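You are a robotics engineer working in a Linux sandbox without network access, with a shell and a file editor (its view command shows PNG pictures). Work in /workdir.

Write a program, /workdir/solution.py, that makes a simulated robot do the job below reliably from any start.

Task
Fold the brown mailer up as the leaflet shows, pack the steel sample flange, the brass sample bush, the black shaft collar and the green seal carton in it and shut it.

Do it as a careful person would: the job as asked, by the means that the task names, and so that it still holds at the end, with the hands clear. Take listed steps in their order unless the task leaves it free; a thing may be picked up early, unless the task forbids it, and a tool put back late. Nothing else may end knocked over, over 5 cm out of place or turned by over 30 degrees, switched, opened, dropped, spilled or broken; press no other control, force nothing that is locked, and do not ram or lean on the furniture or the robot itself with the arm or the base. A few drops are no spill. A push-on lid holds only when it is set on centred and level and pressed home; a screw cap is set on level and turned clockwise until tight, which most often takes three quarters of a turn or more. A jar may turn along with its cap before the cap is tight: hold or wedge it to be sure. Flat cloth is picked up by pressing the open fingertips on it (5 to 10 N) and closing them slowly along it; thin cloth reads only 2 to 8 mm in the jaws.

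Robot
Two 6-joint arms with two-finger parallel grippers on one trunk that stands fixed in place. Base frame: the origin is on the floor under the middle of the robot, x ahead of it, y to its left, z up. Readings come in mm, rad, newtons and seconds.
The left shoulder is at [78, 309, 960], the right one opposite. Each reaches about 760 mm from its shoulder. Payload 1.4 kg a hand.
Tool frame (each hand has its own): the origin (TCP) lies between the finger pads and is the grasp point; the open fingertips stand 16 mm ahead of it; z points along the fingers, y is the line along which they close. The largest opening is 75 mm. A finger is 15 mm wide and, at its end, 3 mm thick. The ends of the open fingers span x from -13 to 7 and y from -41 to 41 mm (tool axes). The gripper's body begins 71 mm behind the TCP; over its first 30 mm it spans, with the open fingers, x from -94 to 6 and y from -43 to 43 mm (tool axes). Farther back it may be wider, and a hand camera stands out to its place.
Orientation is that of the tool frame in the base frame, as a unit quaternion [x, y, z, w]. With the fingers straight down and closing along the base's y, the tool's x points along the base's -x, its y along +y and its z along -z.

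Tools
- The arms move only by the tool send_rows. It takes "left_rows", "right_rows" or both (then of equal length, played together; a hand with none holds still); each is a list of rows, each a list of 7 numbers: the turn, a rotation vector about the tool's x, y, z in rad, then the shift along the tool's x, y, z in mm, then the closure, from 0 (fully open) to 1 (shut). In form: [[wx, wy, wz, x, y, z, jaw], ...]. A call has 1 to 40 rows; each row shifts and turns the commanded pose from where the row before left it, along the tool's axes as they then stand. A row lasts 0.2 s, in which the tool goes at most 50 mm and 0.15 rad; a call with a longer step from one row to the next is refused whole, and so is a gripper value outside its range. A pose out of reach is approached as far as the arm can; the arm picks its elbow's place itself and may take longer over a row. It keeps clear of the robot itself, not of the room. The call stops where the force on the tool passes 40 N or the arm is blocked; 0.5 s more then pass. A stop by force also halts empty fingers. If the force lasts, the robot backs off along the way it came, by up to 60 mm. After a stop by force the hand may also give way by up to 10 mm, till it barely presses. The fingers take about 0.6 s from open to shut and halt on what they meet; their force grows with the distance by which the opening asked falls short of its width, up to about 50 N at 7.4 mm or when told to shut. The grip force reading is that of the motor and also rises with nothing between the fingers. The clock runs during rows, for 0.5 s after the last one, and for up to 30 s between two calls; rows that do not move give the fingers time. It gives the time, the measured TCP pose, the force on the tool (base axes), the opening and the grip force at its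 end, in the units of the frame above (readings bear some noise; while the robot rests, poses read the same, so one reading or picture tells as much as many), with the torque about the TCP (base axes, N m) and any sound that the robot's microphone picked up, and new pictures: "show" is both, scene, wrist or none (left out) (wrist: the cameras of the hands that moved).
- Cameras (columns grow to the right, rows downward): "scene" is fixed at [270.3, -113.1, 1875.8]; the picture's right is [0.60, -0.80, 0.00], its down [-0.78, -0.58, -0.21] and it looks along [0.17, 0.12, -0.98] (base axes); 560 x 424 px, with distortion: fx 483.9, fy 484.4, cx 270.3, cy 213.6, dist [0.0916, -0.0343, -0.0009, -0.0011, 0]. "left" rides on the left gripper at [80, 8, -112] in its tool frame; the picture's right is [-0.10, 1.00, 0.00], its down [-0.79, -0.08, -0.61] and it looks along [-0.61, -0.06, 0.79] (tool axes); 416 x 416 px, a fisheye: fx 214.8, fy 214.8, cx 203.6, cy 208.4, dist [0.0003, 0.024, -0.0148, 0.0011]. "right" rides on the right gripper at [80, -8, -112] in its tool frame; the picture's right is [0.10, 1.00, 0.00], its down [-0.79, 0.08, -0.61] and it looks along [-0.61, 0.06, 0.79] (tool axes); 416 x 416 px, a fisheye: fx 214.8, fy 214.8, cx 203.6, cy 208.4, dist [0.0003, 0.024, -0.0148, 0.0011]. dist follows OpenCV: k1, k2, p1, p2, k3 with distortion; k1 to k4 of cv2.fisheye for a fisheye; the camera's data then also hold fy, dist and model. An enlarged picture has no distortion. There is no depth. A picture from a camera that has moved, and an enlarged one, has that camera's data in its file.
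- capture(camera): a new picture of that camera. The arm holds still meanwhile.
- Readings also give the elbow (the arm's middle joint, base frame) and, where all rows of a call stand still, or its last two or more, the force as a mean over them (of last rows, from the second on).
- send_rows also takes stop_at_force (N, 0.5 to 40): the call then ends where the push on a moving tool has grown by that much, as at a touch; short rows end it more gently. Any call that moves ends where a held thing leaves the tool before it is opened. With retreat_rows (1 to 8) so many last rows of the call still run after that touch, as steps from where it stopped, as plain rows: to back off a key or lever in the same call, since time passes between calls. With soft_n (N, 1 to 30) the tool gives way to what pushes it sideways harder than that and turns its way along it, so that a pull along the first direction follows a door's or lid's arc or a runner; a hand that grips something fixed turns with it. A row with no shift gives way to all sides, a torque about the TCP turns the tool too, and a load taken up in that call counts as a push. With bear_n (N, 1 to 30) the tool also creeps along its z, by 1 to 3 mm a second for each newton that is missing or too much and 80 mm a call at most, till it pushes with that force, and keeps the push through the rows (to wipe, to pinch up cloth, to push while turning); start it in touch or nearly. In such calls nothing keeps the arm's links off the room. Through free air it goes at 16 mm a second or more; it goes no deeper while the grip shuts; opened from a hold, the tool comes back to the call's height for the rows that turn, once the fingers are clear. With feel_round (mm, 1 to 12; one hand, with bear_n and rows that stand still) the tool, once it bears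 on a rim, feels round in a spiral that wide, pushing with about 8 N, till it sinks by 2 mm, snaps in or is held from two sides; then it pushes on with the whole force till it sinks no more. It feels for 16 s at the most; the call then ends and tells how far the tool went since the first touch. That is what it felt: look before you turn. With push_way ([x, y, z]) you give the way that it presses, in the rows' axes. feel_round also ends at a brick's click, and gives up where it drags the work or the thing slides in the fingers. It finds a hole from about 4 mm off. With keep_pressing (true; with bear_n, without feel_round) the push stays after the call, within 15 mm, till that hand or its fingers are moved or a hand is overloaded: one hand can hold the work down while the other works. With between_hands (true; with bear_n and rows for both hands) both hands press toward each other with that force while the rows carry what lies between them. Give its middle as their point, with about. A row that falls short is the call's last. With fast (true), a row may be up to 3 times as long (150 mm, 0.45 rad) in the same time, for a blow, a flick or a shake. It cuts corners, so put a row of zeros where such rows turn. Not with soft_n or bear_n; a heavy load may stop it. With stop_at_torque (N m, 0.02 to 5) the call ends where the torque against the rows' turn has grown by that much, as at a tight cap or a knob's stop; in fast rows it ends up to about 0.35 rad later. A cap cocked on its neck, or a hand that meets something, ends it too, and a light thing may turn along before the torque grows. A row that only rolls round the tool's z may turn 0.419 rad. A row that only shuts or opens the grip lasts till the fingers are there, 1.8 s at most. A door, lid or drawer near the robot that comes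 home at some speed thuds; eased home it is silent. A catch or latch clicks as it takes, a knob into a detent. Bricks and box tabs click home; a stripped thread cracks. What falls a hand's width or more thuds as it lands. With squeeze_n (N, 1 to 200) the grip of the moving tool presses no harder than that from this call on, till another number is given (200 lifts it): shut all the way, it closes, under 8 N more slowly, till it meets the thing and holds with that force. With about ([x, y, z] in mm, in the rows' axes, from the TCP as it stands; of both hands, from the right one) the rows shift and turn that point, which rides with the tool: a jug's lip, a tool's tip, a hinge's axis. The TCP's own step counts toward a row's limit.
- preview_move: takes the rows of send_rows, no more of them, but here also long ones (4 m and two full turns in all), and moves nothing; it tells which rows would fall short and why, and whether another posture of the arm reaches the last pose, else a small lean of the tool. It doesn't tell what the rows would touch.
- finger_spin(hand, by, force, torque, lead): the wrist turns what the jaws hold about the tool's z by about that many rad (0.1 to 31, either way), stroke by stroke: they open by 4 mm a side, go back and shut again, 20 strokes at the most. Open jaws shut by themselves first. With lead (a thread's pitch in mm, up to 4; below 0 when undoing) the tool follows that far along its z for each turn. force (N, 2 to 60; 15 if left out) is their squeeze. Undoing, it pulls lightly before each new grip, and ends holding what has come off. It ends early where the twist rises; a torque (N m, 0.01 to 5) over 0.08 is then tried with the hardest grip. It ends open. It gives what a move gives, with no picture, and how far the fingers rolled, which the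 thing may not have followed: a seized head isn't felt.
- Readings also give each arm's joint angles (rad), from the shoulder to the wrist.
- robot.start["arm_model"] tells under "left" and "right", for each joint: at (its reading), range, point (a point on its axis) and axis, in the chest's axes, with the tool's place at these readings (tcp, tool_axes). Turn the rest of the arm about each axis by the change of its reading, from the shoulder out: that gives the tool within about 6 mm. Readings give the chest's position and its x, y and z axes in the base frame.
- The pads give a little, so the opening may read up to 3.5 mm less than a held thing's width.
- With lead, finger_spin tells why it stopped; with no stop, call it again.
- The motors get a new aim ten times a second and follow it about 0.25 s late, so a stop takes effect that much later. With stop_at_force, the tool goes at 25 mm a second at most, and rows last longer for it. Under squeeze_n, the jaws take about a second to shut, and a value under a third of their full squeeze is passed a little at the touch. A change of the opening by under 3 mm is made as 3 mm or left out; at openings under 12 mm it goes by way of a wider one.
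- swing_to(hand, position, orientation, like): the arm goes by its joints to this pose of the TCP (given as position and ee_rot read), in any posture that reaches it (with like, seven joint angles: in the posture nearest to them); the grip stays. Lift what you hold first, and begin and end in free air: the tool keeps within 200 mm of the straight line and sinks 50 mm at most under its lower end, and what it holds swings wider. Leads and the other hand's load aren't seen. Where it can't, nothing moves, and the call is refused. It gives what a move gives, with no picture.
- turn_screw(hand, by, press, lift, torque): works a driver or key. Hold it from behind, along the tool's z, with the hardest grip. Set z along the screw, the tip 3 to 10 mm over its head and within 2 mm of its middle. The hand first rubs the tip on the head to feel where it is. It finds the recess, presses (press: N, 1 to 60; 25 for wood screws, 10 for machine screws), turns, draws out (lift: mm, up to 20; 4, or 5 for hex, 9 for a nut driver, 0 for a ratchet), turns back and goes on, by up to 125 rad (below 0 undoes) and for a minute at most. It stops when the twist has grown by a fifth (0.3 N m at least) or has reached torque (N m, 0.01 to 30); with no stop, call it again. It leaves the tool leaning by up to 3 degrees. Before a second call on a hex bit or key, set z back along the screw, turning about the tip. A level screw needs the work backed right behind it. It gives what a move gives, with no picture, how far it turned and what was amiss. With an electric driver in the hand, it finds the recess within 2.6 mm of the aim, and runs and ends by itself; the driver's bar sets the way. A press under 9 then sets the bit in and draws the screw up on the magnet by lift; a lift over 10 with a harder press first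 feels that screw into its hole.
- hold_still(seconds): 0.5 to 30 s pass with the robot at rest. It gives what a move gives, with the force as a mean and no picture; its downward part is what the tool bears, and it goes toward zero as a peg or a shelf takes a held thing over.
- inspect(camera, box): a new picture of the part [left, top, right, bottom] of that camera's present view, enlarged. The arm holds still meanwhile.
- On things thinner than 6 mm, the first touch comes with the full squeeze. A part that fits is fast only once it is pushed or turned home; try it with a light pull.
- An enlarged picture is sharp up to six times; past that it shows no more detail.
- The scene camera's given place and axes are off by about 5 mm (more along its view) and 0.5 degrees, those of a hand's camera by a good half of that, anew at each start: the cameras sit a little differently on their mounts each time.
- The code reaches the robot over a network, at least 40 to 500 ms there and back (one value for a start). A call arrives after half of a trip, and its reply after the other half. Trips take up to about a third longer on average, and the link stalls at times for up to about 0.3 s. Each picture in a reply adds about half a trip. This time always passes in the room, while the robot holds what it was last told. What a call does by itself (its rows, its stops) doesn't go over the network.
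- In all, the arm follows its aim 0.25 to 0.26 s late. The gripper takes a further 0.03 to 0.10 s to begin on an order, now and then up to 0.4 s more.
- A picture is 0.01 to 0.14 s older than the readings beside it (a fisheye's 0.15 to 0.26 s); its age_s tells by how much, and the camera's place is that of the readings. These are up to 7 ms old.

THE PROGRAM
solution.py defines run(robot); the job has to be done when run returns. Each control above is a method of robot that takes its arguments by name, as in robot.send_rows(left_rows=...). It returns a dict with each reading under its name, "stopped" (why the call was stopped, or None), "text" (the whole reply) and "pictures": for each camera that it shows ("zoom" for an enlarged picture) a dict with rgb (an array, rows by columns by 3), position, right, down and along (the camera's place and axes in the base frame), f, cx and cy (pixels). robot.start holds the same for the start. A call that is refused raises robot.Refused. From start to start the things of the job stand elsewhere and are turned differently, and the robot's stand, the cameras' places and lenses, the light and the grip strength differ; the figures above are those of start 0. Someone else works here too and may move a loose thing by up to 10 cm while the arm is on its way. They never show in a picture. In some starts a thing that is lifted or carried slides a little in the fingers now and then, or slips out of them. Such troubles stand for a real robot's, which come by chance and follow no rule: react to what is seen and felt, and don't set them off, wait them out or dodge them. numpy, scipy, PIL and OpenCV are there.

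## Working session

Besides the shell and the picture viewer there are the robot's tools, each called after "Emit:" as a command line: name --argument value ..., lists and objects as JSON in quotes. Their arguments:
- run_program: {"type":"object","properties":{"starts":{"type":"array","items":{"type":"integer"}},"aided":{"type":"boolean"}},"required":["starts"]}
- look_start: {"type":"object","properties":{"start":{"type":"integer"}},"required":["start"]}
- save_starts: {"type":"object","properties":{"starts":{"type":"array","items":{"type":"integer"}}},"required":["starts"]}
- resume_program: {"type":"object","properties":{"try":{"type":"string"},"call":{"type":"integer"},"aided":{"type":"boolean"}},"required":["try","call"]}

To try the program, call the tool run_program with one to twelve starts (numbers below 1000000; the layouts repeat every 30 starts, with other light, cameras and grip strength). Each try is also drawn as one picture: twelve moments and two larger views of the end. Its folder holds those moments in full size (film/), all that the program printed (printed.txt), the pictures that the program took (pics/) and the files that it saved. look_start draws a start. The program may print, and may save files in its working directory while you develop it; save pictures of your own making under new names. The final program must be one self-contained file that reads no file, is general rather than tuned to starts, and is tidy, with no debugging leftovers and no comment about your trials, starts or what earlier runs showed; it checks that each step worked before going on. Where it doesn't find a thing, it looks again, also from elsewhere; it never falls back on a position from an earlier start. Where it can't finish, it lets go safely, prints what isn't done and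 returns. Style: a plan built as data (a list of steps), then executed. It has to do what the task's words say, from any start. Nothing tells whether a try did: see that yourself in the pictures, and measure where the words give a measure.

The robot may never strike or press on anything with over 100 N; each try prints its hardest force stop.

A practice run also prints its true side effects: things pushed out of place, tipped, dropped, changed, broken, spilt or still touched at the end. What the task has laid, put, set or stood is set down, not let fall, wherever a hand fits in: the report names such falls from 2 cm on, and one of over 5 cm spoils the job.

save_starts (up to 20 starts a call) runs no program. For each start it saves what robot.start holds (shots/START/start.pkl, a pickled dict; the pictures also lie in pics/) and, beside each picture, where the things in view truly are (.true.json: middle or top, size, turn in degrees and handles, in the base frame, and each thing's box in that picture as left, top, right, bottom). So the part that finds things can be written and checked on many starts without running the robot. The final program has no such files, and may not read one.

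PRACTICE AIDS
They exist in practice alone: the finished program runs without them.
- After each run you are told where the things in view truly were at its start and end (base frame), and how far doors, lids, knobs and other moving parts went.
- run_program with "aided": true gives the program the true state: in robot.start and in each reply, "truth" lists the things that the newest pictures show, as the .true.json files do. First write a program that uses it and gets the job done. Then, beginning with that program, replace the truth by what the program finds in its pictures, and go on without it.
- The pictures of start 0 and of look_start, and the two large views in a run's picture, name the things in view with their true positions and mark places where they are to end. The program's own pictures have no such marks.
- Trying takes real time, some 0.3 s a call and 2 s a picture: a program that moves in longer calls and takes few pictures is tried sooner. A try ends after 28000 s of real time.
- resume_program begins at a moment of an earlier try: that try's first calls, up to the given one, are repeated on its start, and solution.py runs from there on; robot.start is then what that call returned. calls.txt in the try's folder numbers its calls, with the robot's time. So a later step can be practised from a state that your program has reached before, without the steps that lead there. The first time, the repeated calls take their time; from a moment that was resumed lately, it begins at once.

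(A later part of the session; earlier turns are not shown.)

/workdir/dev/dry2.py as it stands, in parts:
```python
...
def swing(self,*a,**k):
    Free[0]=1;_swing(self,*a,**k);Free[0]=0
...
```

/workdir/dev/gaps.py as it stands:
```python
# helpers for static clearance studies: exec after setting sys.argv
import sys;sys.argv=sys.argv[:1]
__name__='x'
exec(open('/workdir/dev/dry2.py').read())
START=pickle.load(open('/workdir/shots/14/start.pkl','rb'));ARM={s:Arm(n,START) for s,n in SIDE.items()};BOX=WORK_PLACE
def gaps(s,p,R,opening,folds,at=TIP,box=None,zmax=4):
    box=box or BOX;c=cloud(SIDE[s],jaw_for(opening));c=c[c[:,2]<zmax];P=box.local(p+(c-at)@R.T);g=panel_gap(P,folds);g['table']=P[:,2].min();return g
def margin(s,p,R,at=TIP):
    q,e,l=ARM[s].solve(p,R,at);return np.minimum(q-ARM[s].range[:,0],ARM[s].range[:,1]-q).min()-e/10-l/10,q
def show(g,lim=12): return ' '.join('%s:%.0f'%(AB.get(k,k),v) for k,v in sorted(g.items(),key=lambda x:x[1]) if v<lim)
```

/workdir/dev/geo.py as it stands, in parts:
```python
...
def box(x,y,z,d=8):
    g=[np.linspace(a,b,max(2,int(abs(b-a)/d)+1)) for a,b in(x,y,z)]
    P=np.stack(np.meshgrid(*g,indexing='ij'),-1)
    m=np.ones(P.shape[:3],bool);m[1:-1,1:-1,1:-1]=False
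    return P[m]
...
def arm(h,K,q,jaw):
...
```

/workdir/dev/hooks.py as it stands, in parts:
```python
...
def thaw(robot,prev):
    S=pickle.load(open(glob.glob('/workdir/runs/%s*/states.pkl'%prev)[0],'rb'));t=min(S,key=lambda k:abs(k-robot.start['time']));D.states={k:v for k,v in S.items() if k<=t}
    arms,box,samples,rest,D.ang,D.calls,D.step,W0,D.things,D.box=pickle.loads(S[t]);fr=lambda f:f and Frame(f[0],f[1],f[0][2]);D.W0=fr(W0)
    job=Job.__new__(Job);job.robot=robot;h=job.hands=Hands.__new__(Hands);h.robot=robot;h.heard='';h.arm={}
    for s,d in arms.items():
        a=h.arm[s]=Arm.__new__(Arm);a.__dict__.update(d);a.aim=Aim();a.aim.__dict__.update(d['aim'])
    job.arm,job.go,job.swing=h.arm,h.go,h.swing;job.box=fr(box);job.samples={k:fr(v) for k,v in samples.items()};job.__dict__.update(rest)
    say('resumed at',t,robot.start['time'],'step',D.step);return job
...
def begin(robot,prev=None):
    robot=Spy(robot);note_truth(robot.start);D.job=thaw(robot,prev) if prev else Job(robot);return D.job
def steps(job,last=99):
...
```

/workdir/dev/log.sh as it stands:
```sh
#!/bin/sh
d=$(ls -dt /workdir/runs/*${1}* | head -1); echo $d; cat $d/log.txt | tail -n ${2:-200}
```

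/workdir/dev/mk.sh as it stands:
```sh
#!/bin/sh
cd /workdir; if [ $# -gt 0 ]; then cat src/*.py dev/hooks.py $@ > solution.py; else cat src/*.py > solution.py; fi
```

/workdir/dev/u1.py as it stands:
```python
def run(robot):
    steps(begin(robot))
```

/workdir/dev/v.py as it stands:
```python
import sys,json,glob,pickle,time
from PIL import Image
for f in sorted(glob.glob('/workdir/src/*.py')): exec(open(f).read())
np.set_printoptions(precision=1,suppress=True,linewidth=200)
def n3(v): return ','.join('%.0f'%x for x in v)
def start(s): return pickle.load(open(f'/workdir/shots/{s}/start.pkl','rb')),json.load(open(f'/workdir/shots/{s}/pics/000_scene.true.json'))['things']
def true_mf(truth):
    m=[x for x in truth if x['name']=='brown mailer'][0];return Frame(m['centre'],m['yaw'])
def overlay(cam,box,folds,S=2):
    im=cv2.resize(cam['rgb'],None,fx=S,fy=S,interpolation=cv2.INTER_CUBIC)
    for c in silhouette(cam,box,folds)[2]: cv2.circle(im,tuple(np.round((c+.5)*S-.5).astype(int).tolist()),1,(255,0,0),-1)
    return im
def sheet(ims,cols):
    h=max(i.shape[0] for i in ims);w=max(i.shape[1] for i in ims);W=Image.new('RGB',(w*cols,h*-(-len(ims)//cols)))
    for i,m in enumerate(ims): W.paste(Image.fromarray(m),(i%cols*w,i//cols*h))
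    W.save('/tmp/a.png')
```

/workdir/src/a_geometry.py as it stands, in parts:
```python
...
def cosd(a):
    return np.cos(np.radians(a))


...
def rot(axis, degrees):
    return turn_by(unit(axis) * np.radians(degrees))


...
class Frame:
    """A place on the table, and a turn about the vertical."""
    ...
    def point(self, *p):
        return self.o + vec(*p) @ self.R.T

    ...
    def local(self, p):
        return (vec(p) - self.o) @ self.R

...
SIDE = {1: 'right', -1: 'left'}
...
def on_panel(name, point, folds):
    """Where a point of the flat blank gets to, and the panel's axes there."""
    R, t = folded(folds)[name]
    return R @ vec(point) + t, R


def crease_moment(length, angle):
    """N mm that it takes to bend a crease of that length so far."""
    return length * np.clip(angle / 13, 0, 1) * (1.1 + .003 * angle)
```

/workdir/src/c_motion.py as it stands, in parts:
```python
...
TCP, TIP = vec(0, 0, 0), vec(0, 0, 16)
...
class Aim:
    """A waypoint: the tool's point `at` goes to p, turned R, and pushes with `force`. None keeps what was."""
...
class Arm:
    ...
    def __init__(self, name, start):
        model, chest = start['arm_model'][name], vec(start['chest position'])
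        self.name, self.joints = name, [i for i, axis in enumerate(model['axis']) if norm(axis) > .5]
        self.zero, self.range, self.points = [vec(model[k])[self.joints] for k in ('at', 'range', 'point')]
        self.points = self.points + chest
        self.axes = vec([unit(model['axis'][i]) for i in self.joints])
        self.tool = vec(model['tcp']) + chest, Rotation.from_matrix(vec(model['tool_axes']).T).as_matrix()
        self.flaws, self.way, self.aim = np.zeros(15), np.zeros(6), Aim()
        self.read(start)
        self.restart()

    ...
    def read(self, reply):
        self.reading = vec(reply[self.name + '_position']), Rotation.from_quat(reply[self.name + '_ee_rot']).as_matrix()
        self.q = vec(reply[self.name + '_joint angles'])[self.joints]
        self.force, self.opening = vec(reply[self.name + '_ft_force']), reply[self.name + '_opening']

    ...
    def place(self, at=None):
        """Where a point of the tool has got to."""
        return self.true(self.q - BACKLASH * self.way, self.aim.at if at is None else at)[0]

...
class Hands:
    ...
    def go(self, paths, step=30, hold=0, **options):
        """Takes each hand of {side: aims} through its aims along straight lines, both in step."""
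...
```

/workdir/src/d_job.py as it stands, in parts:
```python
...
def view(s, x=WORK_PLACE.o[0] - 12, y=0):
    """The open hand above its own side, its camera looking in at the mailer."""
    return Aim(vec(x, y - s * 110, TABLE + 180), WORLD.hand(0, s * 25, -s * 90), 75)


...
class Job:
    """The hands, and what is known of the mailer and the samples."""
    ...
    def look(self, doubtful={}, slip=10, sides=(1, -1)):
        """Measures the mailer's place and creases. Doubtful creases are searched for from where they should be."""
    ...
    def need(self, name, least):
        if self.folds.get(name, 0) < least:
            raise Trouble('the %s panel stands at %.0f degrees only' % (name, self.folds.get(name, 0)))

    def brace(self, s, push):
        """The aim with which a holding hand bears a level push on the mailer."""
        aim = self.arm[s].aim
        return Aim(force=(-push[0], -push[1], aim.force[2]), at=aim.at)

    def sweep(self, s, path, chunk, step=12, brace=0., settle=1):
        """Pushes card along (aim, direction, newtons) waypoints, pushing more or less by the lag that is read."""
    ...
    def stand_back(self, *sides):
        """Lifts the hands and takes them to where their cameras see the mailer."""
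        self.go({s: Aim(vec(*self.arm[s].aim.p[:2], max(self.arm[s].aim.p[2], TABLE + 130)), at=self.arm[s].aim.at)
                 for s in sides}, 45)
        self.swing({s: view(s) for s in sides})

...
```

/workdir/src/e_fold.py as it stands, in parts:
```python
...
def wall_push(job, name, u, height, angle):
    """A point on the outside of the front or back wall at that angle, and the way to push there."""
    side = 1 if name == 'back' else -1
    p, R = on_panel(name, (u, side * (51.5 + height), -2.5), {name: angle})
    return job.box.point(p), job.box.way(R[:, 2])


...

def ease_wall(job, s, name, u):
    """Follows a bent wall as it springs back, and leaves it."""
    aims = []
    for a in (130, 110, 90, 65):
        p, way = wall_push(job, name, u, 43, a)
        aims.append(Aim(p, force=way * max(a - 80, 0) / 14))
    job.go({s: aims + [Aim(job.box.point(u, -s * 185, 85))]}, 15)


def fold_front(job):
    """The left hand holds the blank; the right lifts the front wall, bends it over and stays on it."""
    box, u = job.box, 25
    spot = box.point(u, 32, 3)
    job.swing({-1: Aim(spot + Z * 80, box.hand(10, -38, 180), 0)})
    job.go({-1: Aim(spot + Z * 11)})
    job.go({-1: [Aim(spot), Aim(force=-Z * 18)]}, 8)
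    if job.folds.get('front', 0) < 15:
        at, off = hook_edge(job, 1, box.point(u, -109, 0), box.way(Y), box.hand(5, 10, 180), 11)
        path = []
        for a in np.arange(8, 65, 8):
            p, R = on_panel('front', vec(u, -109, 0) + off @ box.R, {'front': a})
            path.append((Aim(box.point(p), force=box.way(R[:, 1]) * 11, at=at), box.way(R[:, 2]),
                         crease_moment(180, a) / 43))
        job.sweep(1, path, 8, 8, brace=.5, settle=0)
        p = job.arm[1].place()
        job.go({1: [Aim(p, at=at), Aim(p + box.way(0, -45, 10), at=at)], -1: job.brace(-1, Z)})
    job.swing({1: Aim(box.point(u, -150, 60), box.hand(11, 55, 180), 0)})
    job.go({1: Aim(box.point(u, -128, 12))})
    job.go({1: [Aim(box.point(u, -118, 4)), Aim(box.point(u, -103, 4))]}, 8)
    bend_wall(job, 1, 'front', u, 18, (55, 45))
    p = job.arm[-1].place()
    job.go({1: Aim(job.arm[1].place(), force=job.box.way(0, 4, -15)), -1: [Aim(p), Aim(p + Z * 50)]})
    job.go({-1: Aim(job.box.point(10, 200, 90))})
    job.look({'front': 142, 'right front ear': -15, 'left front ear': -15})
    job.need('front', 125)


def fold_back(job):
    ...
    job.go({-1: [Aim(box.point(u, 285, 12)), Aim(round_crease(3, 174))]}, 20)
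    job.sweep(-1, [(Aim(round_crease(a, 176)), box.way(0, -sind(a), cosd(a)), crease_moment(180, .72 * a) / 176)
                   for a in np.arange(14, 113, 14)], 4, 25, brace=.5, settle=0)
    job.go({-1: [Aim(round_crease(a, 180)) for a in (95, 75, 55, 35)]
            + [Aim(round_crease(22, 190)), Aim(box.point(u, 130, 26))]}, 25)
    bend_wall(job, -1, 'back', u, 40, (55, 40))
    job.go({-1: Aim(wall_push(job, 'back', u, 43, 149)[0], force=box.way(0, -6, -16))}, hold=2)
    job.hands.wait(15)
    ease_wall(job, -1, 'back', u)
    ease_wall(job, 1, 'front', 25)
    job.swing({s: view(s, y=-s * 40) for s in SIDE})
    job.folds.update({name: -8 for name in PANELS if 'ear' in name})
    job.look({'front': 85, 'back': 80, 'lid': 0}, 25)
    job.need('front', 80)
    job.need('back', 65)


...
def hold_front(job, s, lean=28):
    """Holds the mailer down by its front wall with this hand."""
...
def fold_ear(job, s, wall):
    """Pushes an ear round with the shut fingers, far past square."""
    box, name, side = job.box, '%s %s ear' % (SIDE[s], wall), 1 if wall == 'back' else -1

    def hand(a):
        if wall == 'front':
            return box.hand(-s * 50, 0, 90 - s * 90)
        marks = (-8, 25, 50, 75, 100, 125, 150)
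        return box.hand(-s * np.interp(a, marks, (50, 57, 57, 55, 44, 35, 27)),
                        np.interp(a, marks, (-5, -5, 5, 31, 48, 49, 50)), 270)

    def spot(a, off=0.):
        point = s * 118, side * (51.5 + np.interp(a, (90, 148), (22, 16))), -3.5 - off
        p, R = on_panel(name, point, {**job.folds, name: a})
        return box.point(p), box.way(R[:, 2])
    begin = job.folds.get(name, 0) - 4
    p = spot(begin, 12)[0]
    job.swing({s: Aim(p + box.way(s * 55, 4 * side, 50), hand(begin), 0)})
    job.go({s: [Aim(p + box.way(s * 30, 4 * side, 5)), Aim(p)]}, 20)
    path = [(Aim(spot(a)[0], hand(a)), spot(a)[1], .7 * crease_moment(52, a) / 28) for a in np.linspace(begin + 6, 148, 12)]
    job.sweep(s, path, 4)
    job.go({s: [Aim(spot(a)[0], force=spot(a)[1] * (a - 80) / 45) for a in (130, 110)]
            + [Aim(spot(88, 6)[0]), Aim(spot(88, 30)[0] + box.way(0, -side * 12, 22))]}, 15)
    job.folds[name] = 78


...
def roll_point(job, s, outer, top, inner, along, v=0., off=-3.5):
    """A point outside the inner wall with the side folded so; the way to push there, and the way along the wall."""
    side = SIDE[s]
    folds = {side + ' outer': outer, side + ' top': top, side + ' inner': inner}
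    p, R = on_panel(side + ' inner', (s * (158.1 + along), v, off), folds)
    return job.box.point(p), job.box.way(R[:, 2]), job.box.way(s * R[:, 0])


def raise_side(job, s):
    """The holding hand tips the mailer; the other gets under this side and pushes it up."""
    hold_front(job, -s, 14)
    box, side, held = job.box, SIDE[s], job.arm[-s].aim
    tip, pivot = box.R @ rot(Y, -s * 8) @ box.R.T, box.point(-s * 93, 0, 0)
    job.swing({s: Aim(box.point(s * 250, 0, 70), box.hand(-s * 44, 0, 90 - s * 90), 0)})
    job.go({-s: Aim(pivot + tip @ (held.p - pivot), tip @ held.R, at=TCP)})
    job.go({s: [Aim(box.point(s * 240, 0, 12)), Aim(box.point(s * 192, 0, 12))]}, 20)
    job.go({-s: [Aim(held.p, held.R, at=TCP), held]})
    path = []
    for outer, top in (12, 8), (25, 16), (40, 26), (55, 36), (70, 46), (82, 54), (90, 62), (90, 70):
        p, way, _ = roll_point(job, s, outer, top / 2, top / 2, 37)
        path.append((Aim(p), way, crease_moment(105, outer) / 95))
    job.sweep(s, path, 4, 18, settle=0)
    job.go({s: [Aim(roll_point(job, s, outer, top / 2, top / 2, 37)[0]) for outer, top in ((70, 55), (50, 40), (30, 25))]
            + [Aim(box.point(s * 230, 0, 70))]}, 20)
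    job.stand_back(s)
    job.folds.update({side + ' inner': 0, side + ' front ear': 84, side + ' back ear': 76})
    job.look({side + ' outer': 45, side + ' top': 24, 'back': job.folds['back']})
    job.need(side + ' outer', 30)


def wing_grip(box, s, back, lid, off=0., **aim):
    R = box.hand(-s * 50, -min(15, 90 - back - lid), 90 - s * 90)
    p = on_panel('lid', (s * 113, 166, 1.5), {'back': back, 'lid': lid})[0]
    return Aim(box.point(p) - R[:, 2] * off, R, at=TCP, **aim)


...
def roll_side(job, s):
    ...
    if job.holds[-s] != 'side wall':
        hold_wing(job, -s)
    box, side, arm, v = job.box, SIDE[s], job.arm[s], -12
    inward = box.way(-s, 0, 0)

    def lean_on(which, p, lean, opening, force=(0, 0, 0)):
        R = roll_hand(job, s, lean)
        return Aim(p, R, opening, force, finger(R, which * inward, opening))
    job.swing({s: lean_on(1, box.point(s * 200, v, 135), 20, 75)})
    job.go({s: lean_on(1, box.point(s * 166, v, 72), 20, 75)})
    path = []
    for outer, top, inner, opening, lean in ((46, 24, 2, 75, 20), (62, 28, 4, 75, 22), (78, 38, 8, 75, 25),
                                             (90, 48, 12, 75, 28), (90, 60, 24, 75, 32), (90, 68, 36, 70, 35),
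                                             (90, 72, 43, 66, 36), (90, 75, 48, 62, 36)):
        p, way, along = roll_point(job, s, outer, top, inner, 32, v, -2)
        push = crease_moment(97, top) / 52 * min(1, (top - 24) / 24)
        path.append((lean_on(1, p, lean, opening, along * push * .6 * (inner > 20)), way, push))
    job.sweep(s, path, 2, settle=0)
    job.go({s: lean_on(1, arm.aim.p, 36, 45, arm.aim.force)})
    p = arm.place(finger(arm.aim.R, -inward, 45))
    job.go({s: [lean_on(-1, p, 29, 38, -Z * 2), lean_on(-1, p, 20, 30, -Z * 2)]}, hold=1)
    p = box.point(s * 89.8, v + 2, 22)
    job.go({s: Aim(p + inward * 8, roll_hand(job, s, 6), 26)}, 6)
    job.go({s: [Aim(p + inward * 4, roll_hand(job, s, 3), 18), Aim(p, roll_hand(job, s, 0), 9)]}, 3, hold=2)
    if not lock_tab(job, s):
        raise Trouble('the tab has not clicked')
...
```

```bash
cd /workdir
python3 - <<'E'
p='src/c_motion.py';s=open(p).read()
s=s.replace('''        self.flaws, self.way, self.aim = np.zeros(15), np.zeros(6), Aim()
''','''        self.flaws, self.way, self.aim, self.steady = np.zeros(15), np.zeros(6), Aim(), np.zeros(3)
''')
open(p,'w').write(s)
p='src/d_job.py';s=open(p).read()
s=s.replace('''        aim = self.arm[s].aim
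        return Aim(force=(-push[0], -push[1], aim.force[2]), at=aim.at)
''','''        return Aim(force=self.arm[s].steady - push * (1, 1, 0), at=self.arm[s].aim.at)
''')
open(p,'w').write(s)
p='src/e_fold.py';s=open(p).read()
s=s.replace('''    job.go({-1: [Aim(spot), Aim(force=-Z * 18)]}, 8)
''','''    job.arm[-1].steady = -Z * 18
    job.go({-1: [Aim(spot), job.brace(-1, Z)]}, 8)
''')
s=s.replace('''    job.go({1: Aim(job.arm[1].place(), force=job.box.way(0, 4, -15)), -1: [Aim(p), Aim(p + Z * 50)]})
''','''    job.arm[1].steady = job.box.way(0, 4.5, -15)
    job.go({1: Aim(job.arm[1].place(), force=job.arm[1].steady), -1: [Aim(p), Aim(p + Z * 50)]})
''')
a=s.index("def ease_wall");b=s.index("def fold_front")
s=s[:a]+'''def ease_wall(job, s, name):
    """Follows a bent wall as it springs back, and leaves it."""
    u, v, z = job.box.local(job.arm[s].place())
    height, aims = np.hypot(-s * v - 51.5, z), []
    for a in (130, 110, 90, 65):
        p, way = wall_push(job, name, u, height, a)
        aims.append(Aim(p, force=way * max(a - 80, 0) / 14))
    job.go({s: aims + [Aim(job.box.point(u, -s * 185, 85))]}, 15)


'''+s[b:]
s=s.replace("ease_wall(job, -1, 'back', u)","ease_wall(job, -1, 'back')").replace("ease_wall(job, 1, 'front', 25)","ease_wall(job, 1, 'front')")
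s=s.replace('''        marks = (-8, 25, 50, 75, 100, 125, 150)
        return box.hand(-s * np.interp(a, marks, (50, 57, 57, 55, 44, 35, 27)),
                        np.interp(a, marks, (-5, -5, 5, 31, 48, 49, 50)), 270)
''','''        inward, backward, camera = [np.interp(a, (-8, 40, 60, 80, 100, 125, 155), x) for x in (
            (54, 57, 56, 53, 47, 38, 20), (0, 0, 22, 38, 47, 53, 51), (-8, -8, 10, 30, 30, 15, 10))]
        return box.hand(-s * inward, backward, 270 - s * camera)
''')
s=s.replace('''        p, R = on_panel(name, point, {**job.folds, name: a})
''','''        sway = 10 * cosd(a) * np.clip(a / 13, 0, 1)
        p, R = on_panel(name, point, {**job.folds, name: a, 'back': job.folds['back'] + sway})
''')
s=s.replace(".7 * crease_moment(52, a) / 28) for a in np.linspace(begin + 6, 148, 12)]",".8 * crease_moment(52, a) / 28) for a in np.linspace(begin + 6, 156, 12)]")
s=s.replace("    job.sweep(s, path, 4)\n    job.go({s: [Aim(spot(a)[0], force","    job.sweep(s, path, 3)\n    job.go({s: [Aim(spot(a)[0], force")
s=s.replace('''    job.go({s: [Aim(spot(a)[0], force=spot(a)[1] * (a - 80) / 45) for a in (130, 110)]
            + [Aim(spot(88, 6)[0]), Aim(spot(88, 30)[0] + box.way(0, -side * 12, 22))]}, 15)''','''    job.go({s: [Aim(spot(a)[0], hand(a + 15), force=spot(a)[1] * (a - 80) / 45) for a in (130, 110)]
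            + [Aim(spot(88, 6)[0], hand(100)), Aim(spot(88, 30)[0] + box.way(0, -side * 12, 22))]}, 15)''')
open(p,'w').write(s)
E
sed -i "s/a=h.arm\[s\]=Arm.__new__(Arm);a.__dict__.update(d)/a=h.arm[s]=Arm.__new__(Arm);a.steady=np.zeros(3);a.__dict__.update(d)/" dev/hooks.py
cat > dev/u2.py <<'E'
def run(robot):
    steps(begin(robot,'046'))
E
python3 dev/dry2.py dev/u1.py 14 | sed -n 8,24p; sh dev/mk.sh dev/u2.py
```

```text
== c1 t0 3 bring the blank to the work place
== c1 t0 4 fold the front wall up
== c1 t0 5 fold the back wall up
== c1 t0 6 turn the mailer
  l run:2/turn_mailer:146 g162 h99 t74 x186..386 j0.74 l0  
== c1 t0 7 fold the right ears in
== c1 t0 8 fold the left ears in
== c1 t0 9 raise the left side
== c1 t0 10 raise the right side
== c1 t0 11 roll and lock the right side
== c1 t0 12 roll and lock the left side
== c1 t0 end
```

Emit:
resume_program --try "046_start14" --call 120 --aided true

```text
start 14: the program ran to its end; ended at 417 s after 67 calls; force stops 0; side effects: sample box front is still touched; picture: runs/047_start14/film.png
truly, at the start (base frame, mm): brown mailer middle [414.0, -15.0, 721.0], turned -84.0 degrees; steel sample flange middle [363.0, 288.0, 729.0], turned -167.0 degrees; brown mailer inside top [418.0, -15.0, 723.0], turned -84.0 degrees; brass sample bush middle [500.0, 265.0, 730.0], turned 93.0 degrees; black shaft collar middle [505.0, -233.0, 729.0], turned 64.0 degrees; green seal carton middle [566.0, -346.0, 729.0], turned -19.0 degrees; brown mailer left front ear middle [324.0, 89.0, 721.0], turned to -0.0 degrees (shut 90.0, open 0.0); brown mailer left outer wall middle [402.0, 107.0, 721.0], turned to -0.0 degrees (shut 90.0, open 0.0); brown mailer left wall top middle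 [398.0, 139.0, 721.0], turned to -0.0 degrees (shut 90.0, open 0.0); brown mailer left inner wall middle [395.0, 170.0, 721.0], turned to -0.0 degrees (shut 90.0, open 0.0); brown mailer front wall middle [334.0, -23.0, 721.0], turned to 0.0 degrees (shut 90.0, open 0.0); brown mailer left back ear middle [481.0, 105.0, 721.0], turned to 0.0 degrees (shut 90.0, open 0.0); brown mailer back wall middle [494.0, -7.0, 721.0], turned to -0.0 degrees (shut 90.0, open 0.0); brown mailer right front ear middle [347.0, -135.0, 721.0], turned to -0.0 degrees (shut 90.0, open 0.0); brown mailer left lid wing middle [563.0, 104.0, 721.0], turned to 0.0 degrees (shut 90.0, open 0.0); brown mailer right outer wall middle [427.0, -137.0, 721.0], turned to -0.0 degrees (shut 90.0, open 0.0)
truly, at the end (base frame, mm): brown mailer middle [415.0, -12.0, 722.0], turned -91.0 degrees; steel sample flange middle [363.0, 288.0, 729.0], turned -167.0 degrees; brown mailer inside top [419.0, -12.0, 723.0], turned -91.0 degrees; black shaft collar middle [513.0, -240.0, 729.0], turned 55.0 degrees; green seal carton middle [566.0, -346.0, 729.0], turned -19.0 degrees; brown mailer right front ear middle [384.0, -104.0, 749.0], turned to 84.0 degrees (shut 90.0, open 0.0); brown mailer front wall middle [363.0, -11.0, 750.0], turned to 89.0 degrees (shut 90.0, open 0.0); brown mailer right outer wall middle [413.0, -134.0, 722.0], turned to 0.7 degrees (shut 90.0, open 0.0); brown mailer right back ear middle [455.0, -106.0, 755.0], turned to 80.2 degrees (shut 90.0, open 0.0); brown mailer right wall top middle [412.0, -167.0, 722.0], turned to 0.1 degrees (shut 90.0, open 0.0); brown mailer back wall middle [478.0, -13.0, 749.0], turned to 68.5 degrees (shut 90.0, open 0.0); brown mailer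 left inner wall middle [418.0, 143.0, 791.0], turned to 1.4 degrees (shut 90.0, open 0.0); brown mailer left front ear middle [388.0, 81.0, 749.0], turned to 84.6 degrees (shut 90.0, open 0.0); brown mailer right inner wall middle [412.0, -198.0, 723.0], turned to 0.0 degrees (shut 90.0, open 0.0); brown mailer left lid wing middle [509.0, 89.0, 822.0], turned to 0.4 degrees (shut 90.0, open 0.0); brown mailer left wall top middle [418.0, 125.0, 765.0], turned to 9.1 degrees (shut 90.0, open 0.0)
truly, parts that move: brown mailer left front ear turns from 90 (shut) to 0 (open) degrees: -0 at the start, -10 to 162.3 on the way, 84.6 at the end; brown mailer left outer wall turns from 90 (shut) to 0 (open) degrees: -0 at the start, -0 to 90.5 on the way, 90.5 at the end; brown mailer left wall top turns from 90 (shut) to 0 (open) degrees: -0 at the start, -0.1 to 25.1 on the way, 9.1 at the end; brown mailer left inner wall turns from 90 (shut) to 0 (open) degrees: -0 at the start, -0 to 12.5 on the way, 1.4 at the end; brown mailer front wall turns from 90 (shut) to 0 (open) degrees: 0 at the start, 0 to 141.2 on the way, 89 at the end; brown mailer left back ear turns from 90 (shut) to 0 (open) degrees: 0 at the start, -23.4 to 151.2 on the way, 90.9 at the end; brown mailer back wall turns from 90 (shut) to 0 (open) degrees: -0 at the start, -0 to 146.2 on the way, 68.5 at the end; brown mailer right front ear turns from 90 (shut) to 0 (open) degrees: -0 at the start, -10 to 161.7 on the way, 84 at the end
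```

```bash
cd /workdir && sh dev/log.sh
```

```text
/workdir/runs/047_start14
resumed at 294.9 295.7 step 7
== c120 t296 7 fold the right ears in
c121 L -53,-55,35 e0,-2,-1 F-1,-0,13 op2 fw=88 lbe=-10 bw=81 rbe=-10 @413,6,-89,0
   look c123 err -2,1,-0.1 fw 88(88)
c124 R 169,81,68 e0,-1,-2 F0,-1,0
c125 R 114,77,14 e0,-1,-6 F1,4,-2
c126 R 117,46,20 e-1,1,-4 F0,4,-1 bw=92 rbe=23
c127 R 104,26,24 e-1,-3,-2 F2,3,-3 rbe=74
c128 R 82,30,27 e-2,1,1 F0,1,0 bw=79 rbe=118
c129 R 66,44,24 e-0,2,3 F1,-1,-1 bw=66 rbe=156
c130 R 126,16,48 e-0,0,-1 F-1,2,-3 rbe=80
c131 R 172,-74,73 e1,2,0 F0,-0,-1
c132 R 118,-73,20 e1,-1,-3 F1,-2,2
c133 R 114,-46,22 e-3,-4,-2 F-0,-4,0 rfe=33
c134 R 100,-22,26 e-3,5,2 F1,-2,2 rfe=84
c135 R 82,-27,20 e-0,-2,-2 F1,2,1 rfe=120
c136 R 67,-40,16 e0,-4,-2 F1,4,-2 rfe=162
c137 R 128,-13,46 e2,1,-1 F-1,-1,-1 rfe=84
c138 R 127,-13,128 e1,0,-2 F-0,-1,-2
   look c141 err -3,1,-0.1 rfe 76(84) bw 67(67) rbe 77(80)
== c141 t336 8 fold the left ears in
c142 L -47,-56,36 e3,-0,1 F0,2,-1 op24 fw=84
c143 L -85,-61,113 e-0,-2,2 F1,0,-1 op24
c144 L -85,-60,133 e0,-2,3 F-0,-2,-1 op24
   look c147 err -0,-0,0.1 fw 85(84) rfe 76(84)
c148 R 77,-54,114 e1,1,-1 F1,1,1 op30
c149 R 77,-54,78 e0,-0,-2 F0,-1,2 op30
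c150 R 53,-52,35 e0,1,-1 F2,-1,1 op30
c151 R 53,-51,35 e0,1,-1 F1,-1,1 op2 fw=88 @416,6,-89,0
c152 R 54,-52,34 e1,1,-2 F2,-0,14 op2
   look c154 err 1,-2,-0.3 fw 89(88) rfe 76(84)
c155 L -168,82,68 e-0,-4,4 F0,-4,1
c156 L -113,78,14 e-0,-3,0 F-1,5,-2 lbe=-6
c157 L -115,47,25 e3,-3,1 F1,2,0 lbe=22
c158 L -105,31,31 e1,-4,1 F-2,2,-2 lbe=67
c159 L -83,29,30 e1,-5,-1 F-2,2,-2 lbe=112 bw=80
c160 L -67,43,24 e-0,-3,1 F-2,-2,-0 lbe=148 bw=68
c161 L -66,44,24 e0,-2,1 F-2,-3,2 lbe=151
c162 L -125,22,53 e1,-1,-1 F1,1,-3 lbe=80
c163 L -170,-77,75 e2,-1,2 F1,0,-1
c164 L -115,-76,25 e1,-5,2 F0,-1,1
c165 L -114,-45,27 e2,-3,4 F-1,-4,1 lfe=28
c166 L -101,-32,26 e2,-5,2 F-3,-2,1 lfe=75
c167 L -80,-31,24 e3,-6,2 F-2,2,1 lfe=131
c168 L -69,-39,19 e-2,-3,2 F-2,3,0 lfe=162
c169 L -124,-14,47 e2,-0,1 F1,-0,-2 lfe=85
c170 L -125,-13,131 e1,-0,1 F-0,-1,-2
   look c173 err 0,-1,-0.4 rfe 76(84) lfe 75(85) bw 68(68) lbe 82(80)
== c173 t393 9 raise the left side
c174 R 52,-53,34 e-1,-0,-1 F5,-1,15 op2
   look c176 err -0,-2,-0.3 fw 90(89) rfe 76(84) lfe 75(85)
c177 L -252,-3,68 e-2,-3,-2 F-0,0,1
c178 R 58,-51,40 e-1,1,-1 F-2,-0,1 op2 ro=6 @417,3,-89,6
c179 L -200,2,11 e-8,2,-1 F-4,2,-0 lo=4 lt=3 li=3 @418,-12,-91,4
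c180 R 67,-55,35 e14,-2,-1 F5,0,16 op2 lo=8 lt=8 li=8 ro=1 @415,-12,-91,0
c181 L -132,1,96 e1,1,4 F-2,-1,-0 lo=54 lt=11
c182 L -60,-4,81 e-4,-4,-1 F-2,1,3 lfe=90 lo=90 lt=25 li=12 lbe=91
c183 L -231,-2,72 e-1,-2,2 F1,-1,0 lfe=85 lt=9 li=1
c184 L -232,-0,132 e-2,-0,2 F1,1,-2
   look c187 err -1,-1,0.3 rfe 76(84) bw 68(68) lbe 78(91) lo 29(90) lt 38(9)
TROUBLE the left outer panel stands at 29 degrees only
== c187 t416 trouble
```

```bash
cd /workdir && cat >> dev/v.py <<'E'
def looks(run): return pickle.load(open(glob.glob(f'/workdir/runs/{run}*/looks.pkl')[0],'rb'))
def relook(L,**kw):
    c,cams,before,doubt,ang,tb,res=L;job=Job.__new__(Job);job.box=Frame(*before[:2]);job.folds=dict(before[2]);cs=dict(zip((1,-1),map(with_colours,cams)))
    class H: picture=staticmethod(lambda s:cs[s])
    job.hands=H;out=job.look(doubt,**kw);return job,out
E
cat > /tmp/t.py <<'E'
exec(open('dev/v.py').read())
L=looks('047')[-1];job,cams=relook(L);print({k:round(v) for k,v in job.folds.items()})
sheet([overlay(c,job.box,job.folds,1.5) for c in cams],2)
E
python3 /tmp/t.py
```

```text
{'front': 90, 'right front ear': 76, 'left front ear': 84, 'back': 67, 'lid': 1, 'flap': -4, 'right back ear': 85, 'left back ear': 78, 'left inner': 0, 'left outer': 29, 'left top': 38}
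```

View /tmp/a.png

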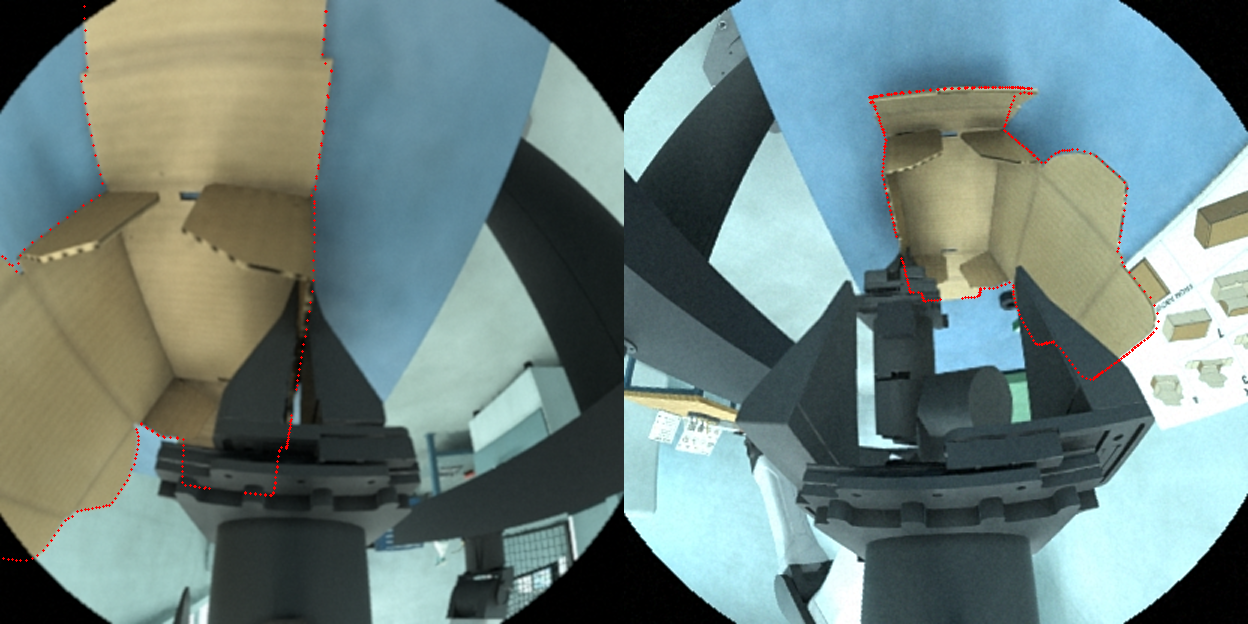

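```bash
cd /workdir
python3 - <<'E'
p='src/e_fold.py';s=open(p).read()
a=s.index("def raise_side");b=s.index("def wing_grip")
s=s[:a]+'''def raise_side(job, s):
    """The holding hand tips the mailer; the other gets under this side and pushes it up."""
    hold_front(job, -s, 14)
    box, side, held, v = job.box, SIDE[s], job.arm[-s].aim, -15
    tip, pivot = box.R @ rot(Y, -s * 9) @ box.R.T, box.point(-s * 93, 0, 0)
    job.swing({s: Aim(box.point(s * 250, v, 60), box.hand(-s * 54, 0, 270), 0)})
    job.go({-s: Aim(pivot + tip @ (held.p - pivot), tip @ held.R, at=TCP), s: Aim(box.point(s * 240, v, 16))})
    job.go({s: [Aim(box.point(s * 225, v, 9)), Aim(box.point(s * 194, v, 9))]}, 15)
    job.go({-s: [Aim(held.p, held.R, at=TCP), held]})
    path = []
    for outer in np.linspace(12, 90, 8):
        p, way, _ = roll_point(job, s, outer, min(outer / 2, 12), 5, 35, v)
        path.append((Aim(p), way, crease_moment(105, outer) / 100))
    job.sweep(s, path, 4, 18)
    job.go({s: [Aim(roll_point(job, s, outer, 8, 2, 35, v)[0]) for outer in (70, 50, 30)]
            + [Aim(box.point(s * 235, v, 70))]}, 20)
    job.stand_back(s)
    job.folds.update({side + ' top': 4, side + ' inner': 0, side + ' front ear': 84, side + ' back ear': 80})
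    job.look({side + ' outer': 45, 'back': job.folds['back']})
    job.need(side + ' outer', 32)


'''+s[b:]
s=s.replace("    job.folds[name] = 78\n","    job.folds[name] = 82\n")
open(p,'w').write(s)
E
cat > dev/u2.py <<'E'
def run(robot):
    steps(begin(robot,'047'))
E
python3 dev/dry2.py dev/u1.py 14 -v | sed -n '/9 raise/,$p' | cut -c1-150; sh dev/mk.sh dev/u2.py
```

```text
== c1 t0 9 raise the left side
  r raise_side:213/hold_front:136 g112 h83 t31 x264..388 j0.99 l0 r.fw:-1 
  ~l run:2/raise_side:216 g131 h99 t61 x290..499 j0.63 l0  
  rl run:2/raise_side:217 g322 h99 t17 x278..470 j0.63 l0 r.fw:-1 
  l run:2/raise_side:218 g293 h99 t10 x284..470 j0.60 l0  
  r run:2/raise_side:219 g258 h99 t32 x269..388 j1.04 l0 r.fw:-1 
  l raise_side:224/sweep:61 g222 h99 t27 x286..470 j0.59 l0  
  l raise_side:224/sweep:61 g152 h62 t85 x287..470 j0.59 l0 l.lw:6 
  l run:2/raise_side:225 g172 h83 t55 x288..470 j0.59 l0  
  l raise_side:227/stand_back:78 g299 h99 t102 x289..470 j0.49 l0  
  ~l raise_side:227/stand_back:80 g112 h83 t106 x293..493 j0.51 l0  
== c1 t0 10 raise the right side
  r free_hands:85/let_go:72 g100 h83 t32 x275..388 j1.11 l0 r.fw:-1 
  r free_hands:85/let_go:73 g86 h79 t60 x288..388 j0.89 l0  
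  rl free_hands:86/stand_back:78 g84 h73 t127 x290..444 j0.63 l0  
  ~rl free_hands:86/stand_back:80 g102 h80 t142 x291..445 j0.63 l0  
  ~l raise_side:213/hold_front:132 g80 h74 t115 x287..422 j0.69 l0  
  l raise_side:213/hold_front:133 g84 h78 t80 x287..386 j0.94 l0  
  l raise_side:213/hold_front:134 g92 h82 t32 x287..388 j1.05 l0  
  l hold_front:135/pinch:121 g100 h83 t32 x292..388 j1.11 l0 l.fw:-1 
  l raise_side:213/hold_front:136 g103 h83 t32 x273..388 j1.11 l0 l.fw:-1 
  ~r run:2/raise_side:216 g131 h99 t61 x290..499 j0.63 l0  
  lr run:2/raise_side:217 g322 h99 t17 x278..470 j0.63 l0 l.fw:-1 
  r run:2/raise_side:218 g292 h99 t10 x284..470 j0.60 l0  
  l run:2/raise_side:219 g258 h99 t32 x269..388 j1.04 l0 l.fw:-1 
  r raise_side:224/sweep:61 g222 h99 t27 x286..470 j0.59 l0  
  r raise_side:224/sweep:61 g152 h61 t85 x287..470 j0.59 l0 r.rw:6 
  r run:2/raise_side:225 g172 h82 t55 x288..470 j0.59 l0  
  r raise_side:227/stand_back:78 g299 h99 t102 x289..470 j0.49 l0  
  ~r raise_side:227/stand_back:80 g112 h82 t106 x293..493 j0.51 l0  
== c1 t0 11 roll and lock the right side
  l free_hands:85/let_go:72 g100 h82 t32 x275..388 j1.11 l0 l.fw:-1 
  l free_hands:85/let_go:73 g86 h78 t60 x288..388 j0.89 l0  
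  rl free_hands:86/stand_back:78 g84 h71 t127 x290..444 j0.63 l0  
  ~rl free_hands:86/stand_back:80 g102 h78 t142 x291..445 j0.63 l0  
  ~l roll_side:273/hold_wing:245 g183 h99 t149 x352..537 j0.38 l0  
  l roll_side:273/hold_wing:246 g244 h99 t104 x420..534 j0.46 l0  
  l hold_wing:247/pinch:121 g244 h99 t105 x421..529 j0.66 l0 l.lw:-1 
  l roll_side:273/hold_wing:248 g245 h99 t105 x374..529 j0.66 l0 l.lw:-1 
  ~r run:2/roll_side:280 g257 h99 t120 x249..482 j0.67 l0  
  r run:2/roll_side:281 g352 h99 t56 x247..450 j0.73 l0 r.ri:-1 
  r roll_side:289/sweep:61 g312 h99 t61 x252..451 j0.74 l0 r.ri:7 
  r roll_side:289/sweep:61 g265 h99 t57 x251..454 j0.79 l0 r.ri:-1 r.fl:4 r.rt:8 
  r roll_side:289/sweep:61 g266 h99 t25 x247..457 j0.78 l0 r.lid:1 r.fl:2 r.ro:-1 r.rt:-1 r.ri:-1 r.rw:-1 
  r roll_side:289/sweep:61 g276 h99 t18 x246..457 j0.78 l0 r.lid:1 r.ro:-1 r.rt:-1 r.ri:-1 r.rw:-1 
  r run:2/roll_side:290 g270 h99 t28 x251..455 j0.78 l0 r.lid:1 r.rfe:7 r.rbe:5 r.ro:1 r.rt:-1 r.ri:-1 r.rw:-1 
  r run:2/roll_side:292 g227 h99 t28 x246..454 j0.79 l0 r.lid:1 r.rfe:4 r.rbe:2 r.ro:5 r.rt:3 r.ri:-1 r.rw:-1 
  r run:2/roll_side:294 g182 h99 t30 x246..448 j0.89 l0 r.lid:2 r.rfe:-1 r.rbe:2 r.rw:-0 
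  r run:2/roll_side:295 g170 h99 t32 x246..445 j0.99 l0 r.lid:3 r.rfe:-1 r.rbe:4 r.rw:2 
  r roll_side:296/lock_tab:261 g170 h99 t33 x246..444 j1.03 l0 r.lid:3 r.rfe:-1 r.rbe:5 r.rw:3 
  r roll_side:296/lock_tab:263 g173 h99 t33 x216..444 j1.03 l0 r.lid:3 r.rfe:-1 r.rbe:5 r.rw:3 
  r roll_side:296/lock_tab:265 g179 h99 t33 x224..444 j1.03 l0 r.lid:3 r.rfe:-1 r.rbe:5 r.rw:3 
  l roll_side:301/let_go:72 g180 h99 t109 x382..505 j0.68 l0 l.lw:-0 
  l roll_side:301/let_go:73 g205 h99 t128 x410..510 j0.50 l0 l.lw:8 
  l roll_side:302/stand_back:78 g251 h99 t167 x412..510 j0.50 l0  
  ~l roll_side:302/stand_back:80 g148 h99 t168 x320..506 j0.53 l0  
== c1 t0 12 roll and lock the left side
  ~l run:2/roll_side:280 g159 h99 t120 x249..482 j0.67 l0  
  l run:2/roll_side:281 g234 h99 t56 x247..450 j0.73 l0 l.li:-1 
  l roll_side:289/sweep:61 g194 h99 t61 x252..451 j0.74 l0 l.li:7 
  l roll_side:289/sweep:61 g146 h99 t57 x251..454 j0.79 l0 l.li:-1 l.fl:4 l.lt:8 
  l roll_side:289/sweep:61 g146 h98 t25 x247..457 j0.78 l0 l.lid:1 l.fl:2 l.lo:-1 l.lt:-1 l.li:-1 l.lw:-1 
  l roll_side:289/sweep:61 g157 h99 t18 x246..457 j0.78 l0 l.lid:1 l.lo:-1 l.lt:-1 l.li:-1 l.lw:-1 
  l run:2/roll_side:290 g151 h99 t28 x251..455 j0.78 l0 l.lid:1 l.lfe:7 l.lbe:5 l.lo:1 l.lt:-1 l.li:-1 l.lw:-1 
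  l run:2/roll_side:292 g111 h98 t28 x246..454 j0.79 l0 l.lid:1 l.lfe:4 l.lbe:2 l.lo:5 l.lt:3 l.li:-1 l.lw:-1 
  l run:2/roll_side:294 g66 h81 t30 x246..448 j0.89 l0 l.lid:2 l.lfe:-1 l.lbe:2 l.lw:-0 
  l run:2/roll_side:295 g54 h81 t32 x246..445 j0.99 l0 l.lid:3 l.lfe:-1 l.lbe:4 l.lw:2 
  l roll_side:296/lock_tab:261 g54 h82 t33 x246..444 j1.03 l0 l.lid:3 l.lfe:-1 l.lbe:5 l.lw:3 
  l roll_side:296/lock_tab:263 g54 h82 t33 x216..444 j1.03 l0 l.lid:3 l.lfe:-1 l.lbe:5 l.lw:3 
  l roll_side:296/lock_tab:265 g58 h82 t33 x224..444 j1.03 l0 l.lid:3 l.lfe:-1 l.lbe:5 l.lw:3 
  r roll_side:301/let_go:72 g54 h82 t33 x231..444 j1.03 l0 r.lid:3 r.rfe:-1 r.rbe:3 r.ro:0 r.rt:-1 r.ri:1 r.rw:3 
  r roll_side:301/let_go:73 g61 h82 t60 x220..435 j1.01 l0 r.ro:7 r.rt:7 
  r roll_side:302/stand_back:78 g82 h92 t142 x219..416 j0.96 l0  
  ~r roll_side:302/stand_back:80 g86 h72 t143 x222..456 j0.63 l0  
== c1 t0 end
```

```bash
cd /workdir && python3 - <<'E'
p='src/e_fold.py';s=open(p).read()
a=s.index("    job.swing({s: lean_on(1, box.point(s * 200, v, 135), 20, 75)})");b=s.index("    job.sweep(s, path, 2, settle=0)")
s=s[:a]+'''    job.swing({s: lean_on(1, box.point(s * 225, v, 125), 40, 75)})
    job.go({s: [lean_on(1, box.point(s * 205, v, 70), 40, 75), lean_on(1, box.point(s * 175, v, 62), 40, 75)]})
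    path = []
    for outer, top, inner, opening, lean in ((48, 4, 0, 75, 40), (64, 6, 2, 75, 28), (80, 9, 4, 75, 20), (90, 20, 6, 75, 20),
                                             (90, 35, 9, 75, 24), (90, 48, 12, 75, 28), (90, 60, 24, 75, 32),
                                             (90, 68, 36, 70, 35), (90, 72, 43, 66, 36), (90, 75, 48, 62, 36)):
        p, way, along = roll_point(job, s, outer, top, inner, 32, v, -2)
        push = crease_moment(97, top) / 48
        path.append((lean_on(1, p, lean, opening, along * push * .6 * (inner > 20)), way, push))
'''+s[b:]
open(p,'w').write(s)
E
python3 dev/dry2.py dev/u1.py 14  | sed -n '/9 raise/,$p' | cut -c1-150; sh dev/mk.sh dev/u2.py
```

```text
== c1 t0 9 raise the left side
== c1 t0 10 raise the right side
== c1 t0 11 roll and lock the right side
== c1 t0 12 roll and lock the left side
== c1 t0 end
```

Emit:
resume_program --try "047_start14" --call 173 --aided true

```text
start 14: the program ran to its end; ended at 510 s after 66 calls; force stops 0; side effects: sample box left dust is still touched; sample box right side is still touched; sample box right inner is still touched; sample box lid is still touched; picture: runs/048_start14/film.png
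truly, at the start (base frame, mm): brown mailer middle [414.0, -15.0, 721.0], turned -84.0 degrees; steel sample flange middle [363.0, 288.0, 729.0], turned -167.0 degrees; brown mailer inside top [418.0, -15.0, 723.0], turned -84.0 degrees; brass sample bush middle [500.0, 265.0, 730.0], turned 93.0 degrees; black shaft collar middle [505.0, -233.0, 729.0], turned 64.0 degrees; green seal carton middle [566.0, -346.0, 729.0], turned -19.0 degrees; brown mailer left front ear middle [324.0, 89.0, 721.0], turned to -0.0 degrees (shut 90.0, open 0.0); brown mailer left outer wall middle [402.0, 107.0, 721.0], turned to -0.0 degrees (shut 90.0, open 0.0); brown mailer left wall top middle [398.0, 139.0, 721.0], turned to -0.0 degrees (shut 90.0, open 0.0); brown mailer left inner wall middle [395.0, 170.0, 721.0], turned to -0.0 degrees (shut 90.0, open 0.0); brown mailer front wall middle [334.0, -23.0, 721.0], turned to 0.0 degrees (shut 90.0, open 0.0); brown mailer left back ear middle [481.0, 105.0, 721.0], turned to 0.0 degrees (shut 90.0, open 0.0); brown mailer back wall middle [494.0, -7.0, 721.0], turned to -0.0 degrees (shut 90.0, open 0.0); brown mailer right front ear middle [347.0, -135.0, 721.0], turned to -0.0 degrees (shut 90.0, open 0.0); brown mailer left lid wing middle [563.0, 104.0, 721.0], turned to 0.0 degrees (shut 90.0, open 0.0); brown mailer right outer wall middle [427.0, -137.0, 721.0], turned to -0.0 degrees (shut 90.0, open 0.0)
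truly, at the end (base frame, mm): brown mailer middle [418.0, 9.0, 721.0], turned -86.0 degrees; steel sample flange middle [363.0, 288.0, 729.0], turned -167.0 degrees; brown mailer inside top [422.0, 9.0, 723.0], turned -86.0 degrees; brass sample bush middle [500.0, 265.0, 730.0], turned 93.0 degrees; black shaft collar middle [513.0, -240.0, 729.0], turned 55.0 degrees; green seal carton middle [566.0, -346.0, 729.0], turned -19.0 degrees; brown mailer left lid wing middle [472.0, 116.0, 829.0], turned to -4.2 degrees (shut 90.0, open 0.0); brown mailer right wall top middle [424.0, -81.0, 779.0], turned to 96.6 degrees (shut 90.0, open 0.0); brown mailer right inner wall middle [424.0, -68.0, 752.0], turned to 62.6 degrees (shut 90.0, open 0.0); brown mailer right outer wall middle [425.0, -84.0, 751.0], turned to 90.3 degrees (shut 90.0, open 0.0); brown mailer right front ear middle [393.0, -83.0, 751.0], turned to 89.8 degrees (shut 90.0, open 0.0); brown mailer right back ear middle [456.0, -79.0, 751.0], turned to 89.8 degrees (shut 90.0, open 0.0); brown mailer left back ear middle [443.0, 104.0, 751.0], turned to 80.0 degrees (shut 90.0, open 0.0); brown mailer right lid wing middle [485.0, -90.0, 829.0], turned to -0.9 degrees (shut 90.0, open 0.0); brown mailer left inner wall middle [406.0, 173.0, 781.0], turned to 1.3 degrees (shut 90.0, open 0.0); brown mailer front wall middle [364.0, 5.0, 750.0], turned to 85.6 degrees (shut 90.0, open 0.0)
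truly, parts that move: brown mailer left front ear turns from 90 (shut) to 0 (open) degrees: -0 at the start, -1.3 to 162.3 on the way, 84.4 at the end; brown mailer left outer wall turns from 90 (shut) to 0 (open) degrees: -0 at the start, -0 to 89.3 on the way, 39 at the end; brown mailer left wall top turns from 90 (shut) to 0 (open) degrees: -0 at the start, -0.1 to 8.4 on the way, 1.2 at the end; brown mailer left inner wall turns from 90 (shut) to 0 (open) degrees: -0 at the start, -0 to 7.4 on the way, 1.3 at the end; brown mailer front wall turns from 90 (shut) to 0 (open) degrees: 0 at the start, 0 to 89.7 on the way, 85.6 at the end; brown mailer left back ear turns from 90 (shut) to 0 (open) degrees: 0 at the start, -10.3 to 151.2 on the way, 80 at the end; brown mailer back wall turns from 90 (shut) to 0 (open) degrees: -0 at the start, -0 to 92.7 on the way, 71.6 at the end; brown mailer right front ear turns from 90 (shut) to 0 (open) degrees: -0 at the start, -1.3 to 161.7 on the way, 89.8 at the end
```

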